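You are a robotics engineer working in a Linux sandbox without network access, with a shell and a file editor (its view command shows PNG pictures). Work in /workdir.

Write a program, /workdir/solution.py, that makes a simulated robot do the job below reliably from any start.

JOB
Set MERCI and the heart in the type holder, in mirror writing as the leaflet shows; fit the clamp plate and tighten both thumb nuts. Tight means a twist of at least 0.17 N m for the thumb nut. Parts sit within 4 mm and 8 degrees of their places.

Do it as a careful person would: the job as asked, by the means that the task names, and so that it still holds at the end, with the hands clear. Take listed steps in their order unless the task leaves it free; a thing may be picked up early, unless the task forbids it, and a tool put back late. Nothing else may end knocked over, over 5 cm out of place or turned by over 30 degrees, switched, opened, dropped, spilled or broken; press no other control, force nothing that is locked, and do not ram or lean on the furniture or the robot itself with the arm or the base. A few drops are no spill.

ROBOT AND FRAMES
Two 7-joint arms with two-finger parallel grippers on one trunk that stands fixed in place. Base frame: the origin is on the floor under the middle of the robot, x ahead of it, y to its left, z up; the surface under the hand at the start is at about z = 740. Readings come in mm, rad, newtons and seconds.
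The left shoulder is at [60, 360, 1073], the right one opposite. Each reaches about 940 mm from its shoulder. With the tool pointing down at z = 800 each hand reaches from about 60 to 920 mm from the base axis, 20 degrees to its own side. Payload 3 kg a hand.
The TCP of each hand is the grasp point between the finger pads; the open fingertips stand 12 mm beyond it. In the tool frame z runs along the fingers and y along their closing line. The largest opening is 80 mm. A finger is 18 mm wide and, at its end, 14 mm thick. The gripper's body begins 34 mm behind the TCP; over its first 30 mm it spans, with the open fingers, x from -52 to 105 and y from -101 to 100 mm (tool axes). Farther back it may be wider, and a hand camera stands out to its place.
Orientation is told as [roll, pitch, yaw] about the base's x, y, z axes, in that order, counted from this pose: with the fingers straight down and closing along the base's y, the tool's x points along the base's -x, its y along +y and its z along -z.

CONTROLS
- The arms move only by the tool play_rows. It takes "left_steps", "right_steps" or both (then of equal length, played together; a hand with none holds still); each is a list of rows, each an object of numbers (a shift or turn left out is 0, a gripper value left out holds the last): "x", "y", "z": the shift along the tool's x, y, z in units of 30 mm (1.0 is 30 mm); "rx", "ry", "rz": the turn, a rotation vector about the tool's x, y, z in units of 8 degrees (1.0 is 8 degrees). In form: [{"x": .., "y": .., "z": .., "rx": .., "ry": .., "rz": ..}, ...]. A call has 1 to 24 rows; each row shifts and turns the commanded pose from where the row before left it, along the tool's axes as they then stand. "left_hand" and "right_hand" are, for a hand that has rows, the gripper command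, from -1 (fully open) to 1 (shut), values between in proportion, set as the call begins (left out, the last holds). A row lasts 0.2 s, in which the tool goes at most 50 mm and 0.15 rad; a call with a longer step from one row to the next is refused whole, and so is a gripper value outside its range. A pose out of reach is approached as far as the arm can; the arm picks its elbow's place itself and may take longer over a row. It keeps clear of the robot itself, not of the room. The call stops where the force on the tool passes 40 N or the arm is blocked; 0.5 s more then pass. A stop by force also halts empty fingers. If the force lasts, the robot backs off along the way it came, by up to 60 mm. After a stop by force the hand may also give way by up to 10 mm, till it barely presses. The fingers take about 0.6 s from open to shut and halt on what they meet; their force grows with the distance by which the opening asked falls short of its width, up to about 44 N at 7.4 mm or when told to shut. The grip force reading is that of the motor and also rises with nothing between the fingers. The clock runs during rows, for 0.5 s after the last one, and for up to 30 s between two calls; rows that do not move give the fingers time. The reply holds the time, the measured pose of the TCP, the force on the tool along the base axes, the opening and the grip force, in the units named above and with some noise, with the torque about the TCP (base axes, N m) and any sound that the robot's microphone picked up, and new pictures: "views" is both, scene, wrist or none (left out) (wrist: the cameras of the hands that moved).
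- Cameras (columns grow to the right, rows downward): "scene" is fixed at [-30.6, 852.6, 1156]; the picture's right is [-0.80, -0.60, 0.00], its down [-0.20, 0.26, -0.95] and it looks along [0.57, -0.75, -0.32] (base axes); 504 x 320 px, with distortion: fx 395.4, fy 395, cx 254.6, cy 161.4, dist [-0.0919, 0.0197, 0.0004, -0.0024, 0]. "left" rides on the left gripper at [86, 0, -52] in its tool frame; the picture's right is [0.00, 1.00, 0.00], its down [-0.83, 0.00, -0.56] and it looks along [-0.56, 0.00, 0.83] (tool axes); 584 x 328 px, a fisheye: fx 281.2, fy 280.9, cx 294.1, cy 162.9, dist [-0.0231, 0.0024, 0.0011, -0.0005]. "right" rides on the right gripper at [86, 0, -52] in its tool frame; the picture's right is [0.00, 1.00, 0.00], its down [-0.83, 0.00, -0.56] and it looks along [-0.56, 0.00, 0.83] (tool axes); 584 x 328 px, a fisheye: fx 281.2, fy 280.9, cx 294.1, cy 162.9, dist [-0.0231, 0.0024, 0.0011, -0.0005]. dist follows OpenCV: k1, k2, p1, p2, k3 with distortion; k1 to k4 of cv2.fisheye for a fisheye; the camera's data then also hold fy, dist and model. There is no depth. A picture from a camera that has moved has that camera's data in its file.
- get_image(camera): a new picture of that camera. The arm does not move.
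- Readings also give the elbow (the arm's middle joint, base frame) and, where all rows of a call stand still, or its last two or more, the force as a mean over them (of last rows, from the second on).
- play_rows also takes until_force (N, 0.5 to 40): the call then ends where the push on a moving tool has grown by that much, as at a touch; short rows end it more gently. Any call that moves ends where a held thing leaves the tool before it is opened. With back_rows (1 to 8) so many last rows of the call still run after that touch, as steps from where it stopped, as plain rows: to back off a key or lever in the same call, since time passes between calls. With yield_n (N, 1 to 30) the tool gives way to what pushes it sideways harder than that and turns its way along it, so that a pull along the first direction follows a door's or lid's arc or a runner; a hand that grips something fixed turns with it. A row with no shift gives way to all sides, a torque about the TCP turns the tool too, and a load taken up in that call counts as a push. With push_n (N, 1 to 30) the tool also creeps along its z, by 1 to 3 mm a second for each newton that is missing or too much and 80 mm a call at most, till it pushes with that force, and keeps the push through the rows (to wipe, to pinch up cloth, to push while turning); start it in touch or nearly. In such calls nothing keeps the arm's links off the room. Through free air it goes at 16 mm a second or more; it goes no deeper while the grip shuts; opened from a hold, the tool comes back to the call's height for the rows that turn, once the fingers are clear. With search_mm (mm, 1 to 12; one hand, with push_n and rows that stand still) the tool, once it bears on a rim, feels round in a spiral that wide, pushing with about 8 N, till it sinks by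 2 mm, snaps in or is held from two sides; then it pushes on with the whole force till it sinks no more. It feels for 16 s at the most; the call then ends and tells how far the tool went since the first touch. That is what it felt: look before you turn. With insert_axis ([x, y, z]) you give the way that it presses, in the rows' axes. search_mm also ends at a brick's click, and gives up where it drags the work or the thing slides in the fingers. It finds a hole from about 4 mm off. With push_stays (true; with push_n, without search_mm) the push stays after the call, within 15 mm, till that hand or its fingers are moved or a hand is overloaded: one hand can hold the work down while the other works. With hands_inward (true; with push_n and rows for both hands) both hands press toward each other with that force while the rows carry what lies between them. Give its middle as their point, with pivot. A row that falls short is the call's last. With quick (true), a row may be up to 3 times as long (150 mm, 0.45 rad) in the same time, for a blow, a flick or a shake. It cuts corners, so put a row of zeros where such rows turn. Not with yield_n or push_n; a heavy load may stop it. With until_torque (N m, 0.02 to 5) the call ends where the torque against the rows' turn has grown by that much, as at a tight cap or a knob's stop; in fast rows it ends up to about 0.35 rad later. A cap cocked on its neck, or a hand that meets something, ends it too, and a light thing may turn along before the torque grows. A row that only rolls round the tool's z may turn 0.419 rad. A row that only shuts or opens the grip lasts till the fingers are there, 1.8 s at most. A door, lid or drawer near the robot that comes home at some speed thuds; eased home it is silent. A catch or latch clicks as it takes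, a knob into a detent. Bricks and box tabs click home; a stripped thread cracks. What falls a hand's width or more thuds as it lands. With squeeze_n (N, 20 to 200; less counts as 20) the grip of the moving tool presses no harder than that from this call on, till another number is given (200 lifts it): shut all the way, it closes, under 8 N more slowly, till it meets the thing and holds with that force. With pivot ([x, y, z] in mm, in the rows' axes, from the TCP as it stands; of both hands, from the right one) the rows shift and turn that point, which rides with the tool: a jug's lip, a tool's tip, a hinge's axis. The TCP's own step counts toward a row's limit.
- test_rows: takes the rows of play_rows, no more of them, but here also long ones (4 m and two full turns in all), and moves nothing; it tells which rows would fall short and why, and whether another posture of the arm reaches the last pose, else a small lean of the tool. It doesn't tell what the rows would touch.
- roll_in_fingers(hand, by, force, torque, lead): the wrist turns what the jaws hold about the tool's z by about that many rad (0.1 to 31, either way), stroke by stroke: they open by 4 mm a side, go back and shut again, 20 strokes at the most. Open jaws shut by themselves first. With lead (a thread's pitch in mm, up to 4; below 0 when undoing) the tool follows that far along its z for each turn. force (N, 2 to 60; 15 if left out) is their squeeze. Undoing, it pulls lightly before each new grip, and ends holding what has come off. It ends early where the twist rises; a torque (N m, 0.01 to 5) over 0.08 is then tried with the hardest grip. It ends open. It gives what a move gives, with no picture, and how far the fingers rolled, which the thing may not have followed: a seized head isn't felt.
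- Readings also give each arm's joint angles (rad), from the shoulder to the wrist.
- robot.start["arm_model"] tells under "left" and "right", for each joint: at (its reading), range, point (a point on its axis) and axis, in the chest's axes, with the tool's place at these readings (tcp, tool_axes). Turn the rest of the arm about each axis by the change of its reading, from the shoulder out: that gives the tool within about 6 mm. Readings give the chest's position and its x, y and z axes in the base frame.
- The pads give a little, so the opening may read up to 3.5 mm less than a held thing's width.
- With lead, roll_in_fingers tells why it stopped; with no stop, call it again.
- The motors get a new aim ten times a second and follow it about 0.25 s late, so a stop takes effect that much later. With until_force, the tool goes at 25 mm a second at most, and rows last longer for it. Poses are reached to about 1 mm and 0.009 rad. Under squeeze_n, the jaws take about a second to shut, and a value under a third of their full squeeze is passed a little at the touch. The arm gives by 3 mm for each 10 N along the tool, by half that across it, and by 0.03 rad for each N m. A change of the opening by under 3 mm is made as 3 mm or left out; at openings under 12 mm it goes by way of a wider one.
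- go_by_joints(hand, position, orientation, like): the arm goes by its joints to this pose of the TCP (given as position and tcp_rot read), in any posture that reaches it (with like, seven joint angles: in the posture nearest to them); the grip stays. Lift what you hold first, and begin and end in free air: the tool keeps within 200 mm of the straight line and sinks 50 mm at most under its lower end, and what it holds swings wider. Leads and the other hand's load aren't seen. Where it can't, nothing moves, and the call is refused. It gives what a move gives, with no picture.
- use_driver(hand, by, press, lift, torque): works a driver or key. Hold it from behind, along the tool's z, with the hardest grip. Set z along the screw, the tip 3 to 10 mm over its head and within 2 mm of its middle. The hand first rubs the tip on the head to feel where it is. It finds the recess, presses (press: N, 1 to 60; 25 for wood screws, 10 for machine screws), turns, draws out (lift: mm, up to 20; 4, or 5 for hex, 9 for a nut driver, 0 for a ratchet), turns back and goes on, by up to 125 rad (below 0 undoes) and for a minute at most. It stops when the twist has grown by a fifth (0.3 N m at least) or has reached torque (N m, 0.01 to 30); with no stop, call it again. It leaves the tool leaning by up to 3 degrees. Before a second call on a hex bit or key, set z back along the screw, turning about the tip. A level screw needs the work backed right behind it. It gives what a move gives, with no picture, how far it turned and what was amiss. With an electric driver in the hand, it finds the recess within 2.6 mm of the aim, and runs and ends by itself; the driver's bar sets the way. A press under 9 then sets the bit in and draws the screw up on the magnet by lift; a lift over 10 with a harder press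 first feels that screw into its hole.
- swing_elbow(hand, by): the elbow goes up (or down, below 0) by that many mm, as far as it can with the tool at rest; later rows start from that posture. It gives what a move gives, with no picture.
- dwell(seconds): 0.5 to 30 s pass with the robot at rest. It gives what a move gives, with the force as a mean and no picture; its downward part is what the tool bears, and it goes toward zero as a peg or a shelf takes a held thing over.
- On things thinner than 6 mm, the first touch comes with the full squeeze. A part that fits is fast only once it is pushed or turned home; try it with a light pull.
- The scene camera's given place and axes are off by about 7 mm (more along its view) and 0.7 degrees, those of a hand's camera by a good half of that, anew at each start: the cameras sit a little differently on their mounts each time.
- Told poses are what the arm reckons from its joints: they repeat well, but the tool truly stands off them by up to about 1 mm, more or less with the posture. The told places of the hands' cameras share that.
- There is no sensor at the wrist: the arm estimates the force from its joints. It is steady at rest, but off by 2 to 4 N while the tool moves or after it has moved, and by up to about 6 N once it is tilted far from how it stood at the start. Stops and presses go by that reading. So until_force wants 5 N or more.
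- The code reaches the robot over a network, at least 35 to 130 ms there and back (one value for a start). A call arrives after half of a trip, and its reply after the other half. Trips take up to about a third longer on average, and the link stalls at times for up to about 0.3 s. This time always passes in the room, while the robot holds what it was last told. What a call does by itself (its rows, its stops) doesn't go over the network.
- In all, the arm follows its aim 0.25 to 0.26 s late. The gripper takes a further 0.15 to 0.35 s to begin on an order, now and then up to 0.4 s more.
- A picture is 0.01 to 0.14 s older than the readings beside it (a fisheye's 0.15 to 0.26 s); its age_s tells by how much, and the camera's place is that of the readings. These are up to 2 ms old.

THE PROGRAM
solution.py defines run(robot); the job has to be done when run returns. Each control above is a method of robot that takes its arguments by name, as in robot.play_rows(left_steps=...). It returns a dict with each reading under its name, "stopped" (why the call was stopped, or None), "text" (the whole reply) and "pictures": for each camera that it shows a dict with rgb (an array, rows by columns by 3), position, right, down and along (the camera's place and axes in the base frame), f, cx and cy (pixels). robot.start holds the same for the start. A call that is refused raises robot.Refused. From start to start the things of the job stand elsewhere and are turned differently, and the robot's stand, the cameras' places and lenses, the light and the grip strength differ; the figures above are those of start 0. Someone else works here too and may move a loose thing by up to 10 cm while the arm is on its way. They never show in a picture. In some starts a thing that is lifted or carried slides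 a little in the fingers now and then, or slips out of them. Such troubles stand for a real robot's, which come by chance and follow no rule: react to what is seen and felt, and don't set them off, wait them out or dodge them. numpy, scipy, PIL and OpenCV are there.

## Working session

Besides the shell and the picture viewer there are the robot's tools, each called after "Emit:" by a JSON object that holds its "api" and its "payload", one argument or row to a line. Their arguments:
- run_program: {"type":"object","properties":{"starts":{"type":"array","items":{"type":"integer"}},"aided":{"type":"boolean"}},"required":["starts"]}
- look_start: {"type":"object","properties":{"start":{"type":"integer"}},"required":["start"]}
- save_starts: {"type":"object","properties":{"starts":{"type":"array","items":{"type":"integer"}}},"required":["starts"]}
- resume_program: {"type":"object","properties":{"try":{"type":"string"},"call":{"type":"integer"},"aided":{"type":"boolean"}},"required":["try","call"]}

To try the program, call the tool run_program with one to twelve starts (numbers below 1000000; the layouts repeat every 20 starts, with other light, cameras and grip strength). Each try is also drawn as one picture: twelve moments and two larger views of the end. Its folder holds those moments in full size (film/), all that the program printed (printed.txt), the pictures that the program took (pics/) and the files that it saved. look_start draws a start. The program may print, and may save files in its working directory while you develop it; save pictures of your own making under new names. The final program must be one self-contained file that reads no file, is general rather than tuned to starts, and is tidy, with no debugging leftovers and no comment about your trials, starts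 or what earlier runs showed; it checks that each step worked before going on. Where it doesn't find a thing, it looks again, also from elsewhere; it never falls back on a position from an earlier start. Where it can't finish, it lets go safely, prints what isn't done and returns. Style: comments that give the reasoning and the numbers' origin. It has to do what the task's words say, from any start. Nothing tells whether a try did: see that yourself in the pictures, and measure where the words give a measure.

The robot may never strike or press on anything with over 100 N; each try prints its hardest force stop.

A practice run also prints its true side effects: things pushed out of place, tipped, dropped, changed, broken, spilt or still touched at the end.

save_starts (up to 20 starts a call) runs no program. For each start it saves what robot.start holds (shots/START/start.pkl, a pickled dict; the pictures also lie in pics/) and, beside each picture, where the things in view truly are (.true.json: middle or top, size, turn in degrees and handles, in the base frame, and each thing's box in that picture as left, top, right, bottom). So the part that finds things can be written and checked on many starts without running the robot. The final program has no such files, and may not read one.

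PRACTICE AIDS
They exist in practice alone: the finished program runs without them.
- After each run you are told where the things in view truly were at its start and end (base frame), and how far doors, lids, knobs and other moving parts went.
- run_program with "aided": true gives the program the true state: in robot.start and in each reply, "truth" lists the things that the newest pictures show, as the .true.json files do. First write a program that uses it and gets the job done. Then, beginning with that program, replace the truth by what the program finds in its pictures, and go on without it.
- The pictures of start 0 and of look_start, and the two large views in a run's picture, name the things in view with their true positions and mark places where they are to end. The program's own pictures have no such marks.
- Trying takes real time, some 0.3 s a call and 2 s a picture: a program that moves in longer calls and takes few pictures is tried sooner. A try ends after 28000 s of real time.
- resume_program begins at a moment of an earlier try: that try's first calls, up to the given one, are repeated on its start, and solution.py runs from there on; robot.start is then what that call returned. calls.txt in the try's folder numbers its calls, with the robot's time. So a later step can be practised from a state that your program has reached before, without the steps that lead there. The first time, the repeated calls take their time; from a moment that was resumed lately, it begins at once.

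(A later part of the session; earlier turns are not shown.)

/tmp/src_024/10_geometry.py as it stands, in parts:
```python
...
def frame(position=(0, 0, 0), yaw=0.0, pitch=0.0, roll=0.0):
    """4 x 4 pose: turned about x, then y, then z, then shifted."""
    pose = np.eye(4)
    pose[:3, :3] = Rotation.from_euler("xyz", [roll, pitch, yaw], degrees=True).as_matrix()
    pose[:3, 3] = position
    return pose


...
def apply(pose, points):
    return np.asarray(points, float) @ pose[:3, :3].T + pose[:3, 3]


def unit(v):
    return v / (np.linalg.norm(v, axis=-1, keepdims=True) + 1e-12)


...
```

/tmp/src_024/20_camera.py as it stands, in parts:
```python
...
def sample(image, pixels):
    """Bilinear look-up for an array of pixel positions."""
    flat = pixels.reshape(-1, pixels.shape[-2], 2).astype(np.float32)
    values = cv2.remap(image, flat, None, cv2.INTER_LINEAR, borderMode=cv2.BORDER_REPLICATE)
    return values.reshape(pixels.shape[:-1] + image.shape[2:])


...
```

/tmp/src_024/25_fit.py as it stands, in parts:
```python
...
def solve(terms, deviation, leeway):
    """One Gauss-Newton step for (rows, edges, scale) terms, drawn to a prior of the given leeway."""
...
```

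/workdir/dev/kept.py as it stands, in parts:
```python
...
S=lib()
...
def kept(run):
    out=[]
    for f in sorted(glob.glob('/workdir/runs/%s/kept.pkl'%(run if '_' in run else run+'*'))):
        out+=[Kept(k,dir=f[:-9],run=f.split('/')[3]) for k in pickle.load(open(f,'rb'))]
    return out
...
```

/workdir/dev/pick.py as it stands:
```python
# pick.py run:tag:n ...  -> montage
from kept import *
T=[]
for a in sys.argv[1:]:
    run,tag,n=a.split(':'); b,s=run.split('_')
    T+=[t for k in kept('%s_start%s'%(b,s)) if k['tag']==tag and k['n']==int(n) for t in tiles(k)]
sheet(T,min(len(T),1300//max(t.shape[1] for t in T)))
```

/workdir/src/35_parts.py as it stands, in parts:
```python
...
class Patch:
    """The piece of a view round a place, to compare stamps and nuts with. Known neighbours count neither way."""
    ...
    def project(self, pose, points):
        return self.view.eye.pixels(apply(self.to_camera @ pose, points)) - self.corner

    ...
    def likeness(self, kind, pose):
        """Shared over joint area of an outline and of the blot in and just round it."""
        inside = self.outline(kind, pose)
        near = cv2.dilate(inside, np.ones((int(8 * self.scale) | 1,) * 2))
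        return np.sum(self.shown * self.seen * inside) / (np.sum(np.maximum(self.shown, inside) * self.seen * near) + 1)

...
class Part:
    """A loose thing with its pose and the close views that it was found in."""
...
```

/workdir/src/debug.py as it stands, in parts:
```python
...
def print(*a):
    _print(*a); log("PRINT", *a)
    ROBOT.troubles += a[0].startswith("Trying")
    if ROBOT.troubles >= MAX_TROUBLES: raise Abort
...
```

View /workdir/pics/m1.png

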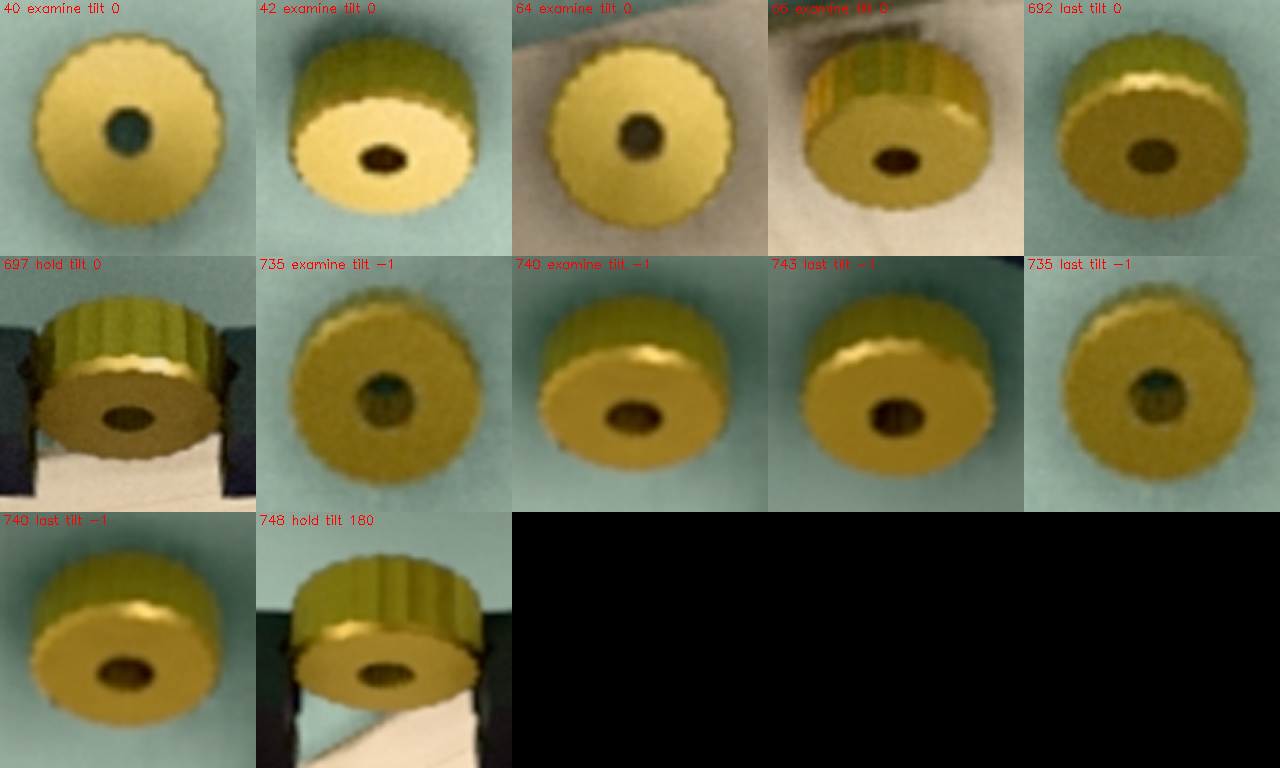

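```bash
cd /workdir/dev && cat > t46.py <<'EOF'
from kept import *
def radius(pose,v):
    ang=np.linspace(0,2*np.pi,24,endpoint=False); rs=np.arange(1.0,6.01,0.1); d=np.c_[np.cos(ang),np.sin(ang),0*ang]
    c=np.array([0,0,11.]); 
    for it in range(3):
        t=S.sample(v.tones,v.project(S.apply(pose,c+d[:,None]*rs[:,None])))
        g=np.linalg.norm(t[:,6:]-t[:,:-6],axis=-1); r=rs[3:-3][np.argmax(g,1)]; w=np.minimum(g.max(1),0.15)
        A=np.c_[d[:,:2],np.ones(24)]; x=np.array([0,0,np.median(r)])
        for _ in range(5):
            W=w/(1+((r-A@x)/0.3)**2); x=np.linalg.solve((A.T*W)@A+1e-6*np.eye(3),(A.T*W)@r)
        c[:2]+=x[:2]
    return x[2],np.median(np.abs(r-A@x)),np.median(g.max(1))
rows=[]
for run in ('024','025','026'):
  for k in kept(run):
    if k['kind']!='nut' or k['tag'] not in ('examine','last','hold'): continue
    for v in k['V'][:1 if k['tag']=='last' else 9]:
        pose=k['pose']; c=S.Part('nut',pose).centre; f=S.unit(v.origin-c)@pose[:3,2]
        if f<0: pose=pose@S.frame((0,0,11),roll=180); f=-f
        if f<0.5 or S.Patch(v,c,k['B']).likeness('nut',pose)<0.7 and k['tag']!='hold': continue
        T=[t for t in v.truth if 'nut' in t['name'] and np.linalg.norm(t['centre']-c)<8]
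        rows.append((k['run'],v.n,k['tag'],T[0]['tilt'] if T else -1,f,*radius(pose,v)))
pickle.dump(rows,open('/tmp/hole.pkl','wb'))
for tag in ('examine','last','hold'):
  for lo,hi in ((0.5,0.7),(0.7,0.9),(0.9,1.1)):
    r=np.array([x[5] for x in rows if x[2]==tag and 0<=x[3]<45 and lo<x[4]<=hi])
    if len(r): print(tag,lo,len(r),'mean %.2f sd %.2f min %.2f max %.2f'%(r.mean(),r.std(),r.min(),r.max()))
for x in rows:
    if not 0<=x[3]<45 or x[5]>3.35: print('%s %d %s tilt %d facing %.2f r %.2f res %.2f g %.2f'%x)
EOF
python3 t46.py
```

```text
examine 0.5 65 mean 2.86 sd 0.13 min 2.42 max 3.07
examine 0.7 5 mean 2.98 sd 0.07 min 2.90 max 3.09
examine 0.9 70 mean 2.91 sd 0.09 min 2.74 max 3.09
last 0.5 5 mean 2.87 sd 0.08 min 2.72 max 2.95
last 0.7 47 mean 2.98 sd 0.08 min 2.79 max 3.12
last 0.9 3 mean 3.04 sd 0.02 min 3.01 max 3.06
hold 0.5 75 mean 3.02 sd 0.08 min 2.86 max 3.17
hold 0.7 11 mean 3.06 sd 0.32 min 2.06 max 3.26
024_start9 71 examine tilt -1 facing 0.55 r 1.42 res 0.14 g 0.05
025_start4 586 examine tilt 90 facing 0.72 r 3.65 res 0.10 g 0.19
025_start4 588 examine tilt 90 facing 0.71 r 3.66 res 0.14 g 0.20
025_start9 66 examine tilt -1 facing 0.55 r 1.37 res 0.23 g 0.04
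025_start9 391 examine tilt -1 facing 0.55 r 1.60 res 0.23 g 0.03
026_start25 735 examine tilt -1 facing 0.94 r 3.63 res 0.08 g 0.15
026_start25 740 examine tilt -1 facing 0.66 r 3.44 res 0.10 g 0.21
026_start25 743 last tilt -1 facing 0.73 r 3.46 res 0.06 g 0.27
026_start25 750 hold tilt 179 facing 0.51 r 3.72 res 0.11 g 0.17
026_start29 475 examine tilt 90 facing 0.76 r 4.73 res 0.84 g 0.02
026_start29 631 examine tilt -1 facing 0.95 r 3.20 res 0.16 g 0.21
026_start29 721 examine tilt 90 facing 0.75 r 2.89 res 0.13 g 0.23
```

```bash
cd /workdir && ls runs | tr '\n' ' ' && echo && grep -n -E 'PRINT|INJECTED|examine|plan |last look|grip |hold ' runs/026_start23/log.txt | sed -n '/set the stamp E/,$p' | cut -c1-190 | head -70
```

```text
024_start0 024_start1 024_start11 024_start13 024_start16 024_start17 024_start2 024_start6 024_start7 024_start9 025_start10 025_start12 025_start13 025_start14 025_start18 025_start2 025_start4 025_start9 026_start23 026_start24 026_start25 026_start28 026_start29 026_start31 026_start35 026_start39 
54: 193   308 PRINT Trying to set the stamp E: the right arm did not get where it was sent (injected drop).
60: 237   372 examine [427.0 61.0 750.0] L True 0.78 0.44 [428.5 62.9 751.0] 156.76 90.00
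61: 245   387 examine [406.0 100.0 750.0] E True 0.67 0.61 [409.0 102.8 752.1] 174.11 90.68
62: 249   395 examine [463.0 -416.0 750.0] R False 0.38 0.45 [464.0 -426.4 736.5] 158.04 64.98
64: 249   395 plan E {'cramped': False} left [406.8 85.3 763.9 -93.3 50.6 3.4] [361.0 -96.6 771.2 -120.0 -40.0 0.0] [-0.0 -12.0 31.2]
65: 254   406 last look E True 0.81 0.00 [-0.4 -0.0 2.2 0.0 0.0 0.0]
66: 257   411 grip 12.00 12.00 [0.0 -0.1 1.5 -0.1 0.2 -0.1]
69: 258   412 PRINT Trying to set the stamp E: the left arm did not get where it was sent (stopped in row 4 (left hand): the held thing left the tool; the commanded pose is now the measured 
74: 301   470 examine [406.0 88.0 750.0] E True 0.71 0.54 [408.5 91.3 757.7] 174.27 93.09
76: 301   470 plan E {'cramped': False} left [407.6 81.9 776.2 -95.8 49.1 -0.2] [363.6 -89.1 767.3 -120.0 -34.0 0.0] [-0.0 -19.0 22.2]
78: 307   486 last look E False 0.75 0.00 [0.2 0.1 -2.4 0.0 -0.8 -0.0]
79: 307   486 PRINT Trying to set the stamp E: the E is not where it was.
84: 349   543 examine [406.0 91.0 750.0] E False 0.74 -0.03 [408.6 93.7 757.9] 174.10 91.50
86: 349   543 plan L {'cramped': False} right [431.9 51.9 762.0 -72.6 42.0 -0.0] [578.6 -432.7 767.6 60.0 -38.0 -0.0] [-11.0 0.0 25.2]
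87: 353   554 last look L True 0.95 0.00 [0.0 -0.1 -0.9 0.0 0.0 0.0]
88: 356   560 grip 17.40 18.00 [-0.2 -0.0 0.3 0.0 -0.3 0.1]
89: 358   562 hold L 0.77 [-0.5 -0.1 0.0 0.0 0.0 -0.0] 17.40
91: 361   569 hold L 0.75 [1.0 0.5 0.0 -0.0 0.0 0.0] 17.40
92: 369   582 examine [583.0 -425.0 754.4] L True 0.85 0.83 [582.9 -427.3 753.8] 62.27 0.00
93: 369   582 PRINT Trying to set the stamp E: the E was not found.
98: 411   640 examine [406.0 91.0 750.0] E False 0.76 -0.08 [408.0 94.1 757.8] 174.12 92.54
99: 419   654 examine [430.0 -629.0 750.0] nut False 0.58 0.55 [433.2 -632.2 750.0] 13.53 24.95
101: 431   686 examine [376.0 -743.0 750.0] heart False 0.53 0.17 [399.4 -735.8 764.3] -157.02 78.85
102: 441   709 examine [382.0 478.0 750.0] heart False 0.70 0.39 [384.7 475.9 753.6] 65.81 60.29
103: 452   734 examine [430.0 -791.0 750.0] heart False 0.56 0.00 [434.3 -790.7 751.1] 113.04 98.05
105: 463   756 examine [469.0 523.0 750.0] heart False 0.59 0.15 [488.5 534.5 782.7] 1.18 87.78
106: 473   778 examine [517.0 520.0 750.0] heart False 0.31 0.36 [500.6 528.7 766.5] 38.59 98.05
107: 483   806 examine [466.0 559.0 750.0] heart False 0.61 0.00 [483.3 554.7 792.0] -30.14 76.76
108: 493   831 examine [523.0 559.0 750.0] heart False 0.61 0.01 [494.7 539.2 785.8] -14.56 42.34
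109: 493   831 PRINT Trying to set the stamp E: not all stamps and nuts were found.
114: 534   895 examine [355.0 -41.0 750.0] nut True 0.89 0.95 [353.4 -40.1 745.5] 27.80 0.00
115: 538   902 examine [289.0 -89.0 750.0] nut True 0.89 0.88 [289.0 -84.7 745.5] 5.18 0.00
116: 542   908 examine [496.0 31.0 750.0] C True 0.83 0.89 [498.7 32.4 753.8] 105.81 0.00
117: 546   914 examine [487.0 73.0 750.0] I True 0.78 0.84 [492.1 73.4 753.8] -115.25 0.00
118: 554   928 examine [406.0 88.0 750.0] E True 0.70 0.61 [408.7 91.8 757.7] 173.38 93.12
120: 562   952 examine [259.0 61.0 750.0] heart True 0.83 0.83 [258.7 63.5 753.8] 113.45 0.00
121: 570   965 examine [361.0 133.0 750.0] A True 0.82 0.79 [360.4 135.8 759.8] -89.51 0.00
122: 581   989 examine [421.0 145.0 750.0] R True 0.80 0.77 [419.7 146.2 759.8] 123.37 0.00
124: 581   989 plan E {'cramped': False} left [406.5 73.9 766.8 -95.9 53.1 0.9] [360.0 -98.3 771.2 -120.0 -40.0 0.0] [-0.0 -10.0 31.2]
126: 587  1004 last look E True 0.92 0.00 [1.0 0.1 -2.1 0.0 0.0 0.0]
127: 590  1009 grip 12.00 12.00 [0.3 -0.2 0.1 0.2 0.0 0.1]
128: 592  1011 hold E 0.84 [-0.2 0.1 -0.0 -0.0 0.0 0.0] 12.00
130: 595  1017 hold E 0.87 [0.9 0.0 -0.0 -0.0 0.0 0.0] 12.00
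131: 603  1031 examine [355.0 -107.0 753.8] E True 0.90 0.86 [353.3 -107.4 753.8] 148.86 0.00
132: 603  1031 plan E {'fine': True} left [357.2 -109.7 764.8 -211.1 0.0 0.0] [424.6 -146.9 776.7 -94.3 -0.0 -0.0] [-4.5 0.0 24.8]
133: 607  1040 last look E True 0.81 0.87 [-0.9 -0.5 -0.0 -0.0 0.0 2.5]
134: 610  1045 grip 17.70 18.00 [0.4 0.1 0.5 0.2 0.3 -0.0]
135: 612  1048 hold E 0.91 [-0.4 -0.0 0.1 -0.0 -0.0 0.0] 17.70
136: 614  1048 INJECTED DROP E [425.0 -146.7 821.9] holder frame [12.2 0.4 81.9]
139: 616  1054 PRINT Trying to set the stamp E: the left arm did not get where it was sent (injected drop).
146: 664  1124 examine [430.0 -149.0 767.0] heart False 0.57 0.68 [432.0 -153.4 760.7] 70.74 33.99
147: 675  1148 examine [193.0 -119.0 750.0] heart False 0.29 0.13 [180.0 -85.2 786.4] 87.95 0.00
150: 681  1164 examine [580.0 -428.0 750.0] L True 0.81 0.88 [583.1 -426.7 753.8] 58.68 0.00
154: 692  1181 examine [430.0 -629.0 750.0] heart False 0.56 0.62 [433.3 -633.0 736.8] -49.33 14.41
159: 704  1202 examine [376.0 -743.0 750.0] heart False 0.58 0.00 [393.8 -728.0 774.9] 94.13 133.27
162: 717  1231 examine [385.0 478.0 750.0] heart False 0.70 0.00 [383.3 476.6 751.1] -119.48 98.05
163: 726  1250 examine [469.0 523.0 750.0] heart False 0.59 0.00 [491.7 537.1 779.9] 40.46 109.60
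165: 737  1279 examine [430.0 -794.0 750.0] heart False 0.62 0.00 [432.4 -792.0 747.5] 67.81 124.63
166: 748  1305 examine [520.0 523.0 750.0] A False 0.47 0.46 [500.4 541.3 755.0] -39.17 90.00
169: 759  1331 examine [466.0 559.0 750.0] heart False 0.62 0.44 [491.0 545.2 770.5] -80.06 79.54
170: 769  1353 examine [523.0 559.0 750.0] heart False 0.59 0.00 [489.1 542.6 778.7] -63.27 98.05
171: 769  1353 PRINT Trying to set the stamp E: not all stamps and nuts were found.
176: 813  1419 examine [427.0 -149.0 767.0] heart True 0.66 0.55 [430.8 -153.5 761.4] -32.31 12.76
178: 820  1435 examine [430.0 -629.0 750.0] heart False 0.67 0.41 [432.5 -631.0 733.2] 78.29 0.00
179: 828  1451 examine [376.0 -743.0 750.0] heart False 0.61 0.53 [385.8 -738.5 742.2] -175.46 55.12
181: 839  1476 examine [382.0 478.0 750.0] heart False 0.72 0.00 [382.3 476.1 750.7] 18.12 149.78
182: 850  1505 examine [469.0 523.0 750.0] heart False 0.61 0.12 [498.1 549.1 783.1] 101.17 58.26
184: 861  1535 examine [430.0 -794.0 750.0] heart False 0.57 0.00 [436.1 -791.1 751.1] 85.22 98.05
185: 873  1564 examine [520.0 520.0 750.0] heart False 0.47 0.00 [500.0 532.2 772.6] 172.44 120.03
186: 882  1585 examine [466.0 559.0 750.0] heart False 0.61 0.00 [481.7 540.1 774.9] 51.57 98.05
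```

```bash
cd /workdir && grep -E 'PRINT|INJECTED|examine|plan |last look|grip |hold |in place nut|search|press nut' runs/026_start29/log.txt | sed -n '/put thumb nut 1/,$p' | cut -c1-170 | tail -42; echo; grep -E 'PRINT|INJECTED|examine|plan |hold |miss' runs/026_start24/log.txt | sed -n '/put thumb nut 2/,$p' | cut -c1-200 | head -12; echo; grep -B8 -A2 'met something' runs/026_start35/log.txt | cut -c1-200
```

```text
 489   816 INJECTED DROP nut [410.5 108.2 791.6] holder frame [67.8 0.6 51.6]
 491   819 PRINT Trying to put thumb nut 1 on its stud: the right arm did not get where it was sent (injected drop).
 534   882 in place nut 1 0.17 0.00 [0.1 0.2 -0.8 -0.0 0.0 0.0]
 534   882 in place nut 2 0.31 0.00 [0.0 -0.0 -0.5 -0.0 -0.0 0.0]
 541   899 examine [457.0 43.0 750.0] nut True 0.92 0.90 [452.5 41.5 745.5] 25.09 0.00
 541   899 plan nut {'fine': True} left [452.5 41.5 753.5 10.1 -0.0 -0.0] [410.5 106.3 784.5 5.1 -0.0 0.0] [0.0 0.0 13.5]
 544   904 last look nut True 0.95 0.99 [-0.8 -1.1 0.0 0.0 0.0 0.0]
 547   910 grip 23.80 24.00 [0.9 -0.1 -0.4 -0.0 0.0 0.0]
 549   913 hold nut 0.89 [-0.5 -0.1 0.1 0.0 0.0 0.0] 23.80
 551   913 INJECTED DROP nut [417.3 116.6 807.4] holder frame [60.9 -9.6 67.4]
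 553   917 PRINT Trying to put thumb nut 1 on its stud: the left arm did not get where it was sent (injected drop).
 587   962 in place nut 1 0.18 0.00 [-0.1 -0.2 0.4 0.0 -0.0 0.0]
 587   962 in place nut 2 0.29 0.00 [0.1 0.0 -0.9 -0.0 0.0 0.0]
 595   977 examine [415.0 121.0 767.0] heart False 0.41 0.66 [417.8 114.5 766.7] 77.56 32.57
 595   977 PRINT Trying to put thumb nut 1 on its stud: not all stamps and nuts were found.
 629  1025 in place nut 1 0.20 0.00 [-0.0 -0.2 -0.8 0.0 0.0 0.0]
 629  1025 in place nut 2 0.31 0.00 [0.1 -0.1 -0.6 -0.0 -0.0 0.0]
 633  1033 examine [415.0 121.0 767.0] nut False 0.08 0.95 [418.4 121.0 747.1] 152.23 14.03
 637  1042 examine [535.0 -431.0 750.0] heart False 0.63 0.57 [534.0 -429.1 732.8] -6.56 0.00
 649  1065 examine [490.0 679.0 750.0] heart False 0.74 -0.02 [485.4 676.0 752.3] -42.20 36.87
 657  1085 examine [565.0 718.0 750.0] heart False 0.58 0.30 [579.2 748.1 768.0] 154.10 34.08
 662  1096 examine [622.0 718.0 750.0] heart False 0.32 0.00 [612.3 727.6 751.1] 89.04 98.05
 672  1123 examine [571.0 757.0 750.0] heart False 0.61 0.00 [590.1 753.6 769.6] 79.88 118.69
 678  1139 examine [622.0 754.0 750.0] heart False 0.00 -0.02 [606.1 702.2 791.1] 175.56 98.05
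 678  1139 PRINT Trying to put thumb nut 1 on its stud: not all stamps and nuts were found.
 711  1183 in place nut 1 0.17 0.00 [0.1 0.1 -0.7 0.0 0.0 0.0]
 711  1183 in place nut 2 0.27 0.00 [0.1 0.0 -0.3 -0.0 -0.0 0.0]
 723  1208 examine [415.0 121.0 767.0] nut True 0.82 0.99 [407.7 142.8 752.0] 7.28 90.00
 732  1224 examine [532.0 313.0 750.0] L True 0.62 0.96 [533.4 315.9 762.2] -87.15 13.23
 740  1243 examine [469.0 367.0 750.0] A True 0.81 0.79 [466.7 366.5 759.8] -86.73 0.00
 740  1243 PRINT Trying to put thumb nut 1 on its stud: no hand can get a close look at a thing.
 774  1290 in place nut 1 0.16 0.00 [-0.2 -0.2 1.1 0.0 -0.0 0.0]
 774  1290 in place nut 2 0.29 0.00 [0.1 0.2 -0.8 -0.0 -0.0 -0.0]
 778  1298 examine [415.0 121.0 767.0] L False 0.20 0.54 [422.2 120.8 755.3] 51.07 0.00
 782  1306 examine [535.0 -428.0 750.0] heart False 0.66 0.54 [533.6 -430.0 733.5] -7.17 0.00
 794  1334 examine [487.0 679.0 750.0] heart False 0.72 0.25 [487.5 676.6 749.8] -69.72 78.99
 803  1356 examine [565.0 715.0 750.0] heart False 0.58 0.03 [578.1 752.0 769.3] 40.65 98.05
 808  1366 examine [625.0 718.0 750.0] heart False 0.27 0.00 [612.7 727.1 751.1] 90.22 98.05
 818  1393 examine [571.0 757.0 750.0] heart False 0.61 0.00 [587.6 755.6 770.3] 99.75 134.38
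 827  1415 examine [625.0 757.0 750.0] heart False 0.62 0.30 [590.3 735.2 776.8] 29.61 98.05
 827  1415 PRINT Trying to put thumb nut 1 on its stud: not all stamps and nuts were found.
 830  1420 PRINT Not done: put thumb nut 1 on its stud; put thumb nut 2 on its stud; tighten thumb nut 1; tighten thumb nut 2.

 733  1209 PRINT Trying to put thumb nut 2 on its stud: the right arm did not get where it was sent (stopped in row 11 (right hand): the held thing left the tool; the commanded pose is now the measure
 771  1263 examine [379.0 70.0 750.0] nut True 0.89 0.96 [378.2 69.0 745.5] 19.08 0.00
 771  1263 plan nut {'fine': True} left [377.2 69.0 760.5 4.1 10.0 -0.0] [416.9 97.2 791.5 66.6 10.0 0.0] [-1.0 0.0 20.5]
 781  1286 miss stopped in row 4 (left hand): the held thing left the tool; the commanded pose is now the measured one [-0.1 0.3 0.2 -0.2 0.1 -0.1] [377.6 69.8 810.2 4.1 10.0 -0.0] [17.8 15.6 21.7 145
 781  1286 PRINT Trying to put thumb nut 2 on its stud: the left arm did not get where it was sent (stopped in row 4 (left hand): the held thing left the tool; the commanded pose is now the measured o
 815  1331 PRINT Trying to put thumb nut 2 on its stud: not all stamps and nuts were found.
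 857  1395 examine [481.0 -479.0 750.0] heart False 0.44 0.50 [481.8 -481.5 735.3] -33.04 0.00
 868  1419 examine [436.0 631.0 750.0] nut True 0.59 0.74 [433.3 626.8 751.5] 10.73 0.00
 879  1443 examine [427.0 -590.0 750.0] heart False 0.56 0.68 [430.3 -587.9 748.4] 43.15 0.00
 889  1469 examine [514.0 670.0 750.0] heart False 0.59 0.39 [534.2 677.5 763.4] 166.73 55.86
 895  1485 examine [571.0 670.0 750.0] heart False 0.46 0.39 [563.9 679.4 764.8] -87.76 49.26
 908  1519 examine [481.0 -650.0 750.0] heart False 0.58 0.46 [483.8 -648.0 746.0] -7.63 43.67

 668  1164 press nut 4.00 3.87 [-0.1 -0.5 3.9] [1.4 -1.0 -0.3]
 669  1174 search None ['chest position: [0.0, 0.0, 1072.9]', 'chest axes: [[1.0, 0.0, 0.0], [0.0, 1.0, 0.0], [0.0, 0.0, 1.0]]', 'stops so far: 1, the hardest at 40 N']
 670  1174 press nut 4.00 -0.13 [-10.0 -0.3 -0.1] [3.0 0.7 9.3]
 673  1178 holder 0.90 [-0.3 1.8 -0.0 -0.0 0.0 1.4]
 673  1178 in place nut 2 0.74 0.00 [0.4 0.1 5.7 0.0 0.0 0.0]
 673  1178 STEP tighten thumb nut 1
 676  1181 holder 0.92 [-0.8 0.7 -0.0 0.0 -0.0 -0.0]
 676  1181 in place nut 1 0.75 0.00 [-0.2 -0.0 5.9 -0.0 -0.0 0.0]
 678  1185 PRINT Trying to tighten thumb nut 1: the fingers met something on their way to a nut.
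 681  1190 unwind right [339.4 -670.1 1120.0 -20.1 0.0 -0.1] [-8.9 -4.3 0.4 23.9 0.1 11.9 -5.0]
 712  1229 find holder 0.90 [422.6 -25.5 740.0] -90.94
```

```bash
cd /workdir && grep -B7 'something is in the way' runs/026_start24/log.txt | grep -v 'in place\|unwind\|swing' | cut -c1-190; grep -n -B3 -A1 'stopped:' runs/026_start35/log.txt | grep -v inject | tail -8 | cut -c1-200;  sed -n '/^ 66[0-8]/p' runs/026_start35/log.txt | cut -c1-160; cd dev && python3 pick.py 026_23:examine:349 026_23:examine:664 026_29:examine:595 026_29:examine:732 && python3 -c "
import cv2; print(cv2.imread('/workdir/pics/m1.png').shape)"
```

```text
 432   715 plate 0.98 0.97 [349.2 31.8 739.2] [349.3 31.7 740.0] 0.41
 432   715 STEP fit the clamp plate
 432   715 plan plate {'cramped': True} right [349.3 31.7 753.0 86.7 0.0 -0.0] [511.0 -62.0 753.0 90.0 0.0 0.0] [0.0 0.0 13.0]
 435   721 last look plate True 0.93 0.00 [0.1 -0.4 -0.0 -0.0 0.0 0.1]
 438   727 grip 39.50 40.00 [-0.2 0.2 -0.3 0.0 -0.1 0.1]
 440   729 hold plate 0.87 [-0.2 -0.1 0.4 0.0 -0.3 0.1] 39.50
 442   732 hold plate 0.84 [-0.0 0.1 0.1 -0.0 -0.0 -0.0] 39.50
 444   735 PRINT Trying to fit the clamp plate: something is in the way where the plate was to go.
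--
 487   806 plate 0.99 0.99 [349.6 32.9 739.5] [349.6 32.7 740.0] 0.79
 487   806 STEP fit the clamp plate
 487   806 plan plate {'cramped': True} right [351.3 62.7 753.0 86.8 0.0 -0.0] [511.0 -29.0 753.0 90.0 0.0 0.0] [30.0 0.0 13.0]
 490   812 last look plate True 0.87 0.00 [-0.1 -0.0 0.0 -0.0 0.0 0.1]
 493   819 grip 39.50 40.00 [-0.3 -0.2 0.3 0.1 -0.2 -0.1]
 495   821 hold plate 0.84 [-0.5 -0.0 0.7 -0.0 0.0 0.2] 39.50
 497   824 hold plate 0.77 [0.0 0.0 0.0 -0.0 -0.0 -0.1] 39.50
 499   827 PRINT Trying to fit the clamp plate: something is in the way where the plate was to go.
299- 845  1671 holder 0.86 [-0.2 -0.1 -0.0 -0.0 0.0 -0.0]
--
344- 959  2046 roll None [-0.5 -0.5 0.2 -31.1 -0.0 0.1] 37.20 ['strokes: 2']
345- 962  2057 roll None [0.5 0.2 -0.4 -30.6 0.4 0.3] 37.80 ['strokes: 2']
346- 965  2070 roll None [0.2 -0.2 1.0 -31.1 -0.1 -0.2] 38.40 ['strokes: 2']
347: 968  2090    stopped: roll_in_fingers the twist at the wrist rose to the torque asked for
348: 968  2090 roll the twist at the wrist rose to the torque asked for [-0.5 -0.4 -0.4 15.3 -0.2 -0.1] 37.20 ['stopped: the twist at the wrist rose to the torque asked for']
349- 971  2093 holder 0.84 [-1.4 -0.4 -0.0 -0.0 0.0 -0.1]
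 661  1154 grip 23.70 24.00 [-0.3 0.4 -0.8 0.4 -0.0 0.3]
 663  1156 hold nut 0.70 [0.1 0.0 0.0 -0.0 -0.0 -0.0] 23.70
 665  1160 hold nut 0.63 [0.2 0.0 0.0 0.0 -0.0 0.0] 23.70
 665  1160 holder 0.81 [0.0 -1.0 -0.0 -0.0 0.0 0.1]
 668  1164 press nut 4.00 3.87 [-0.1 -0.5 3.9] [1.4 -1.0 -0.3]
(1024, 1280, 3)
```

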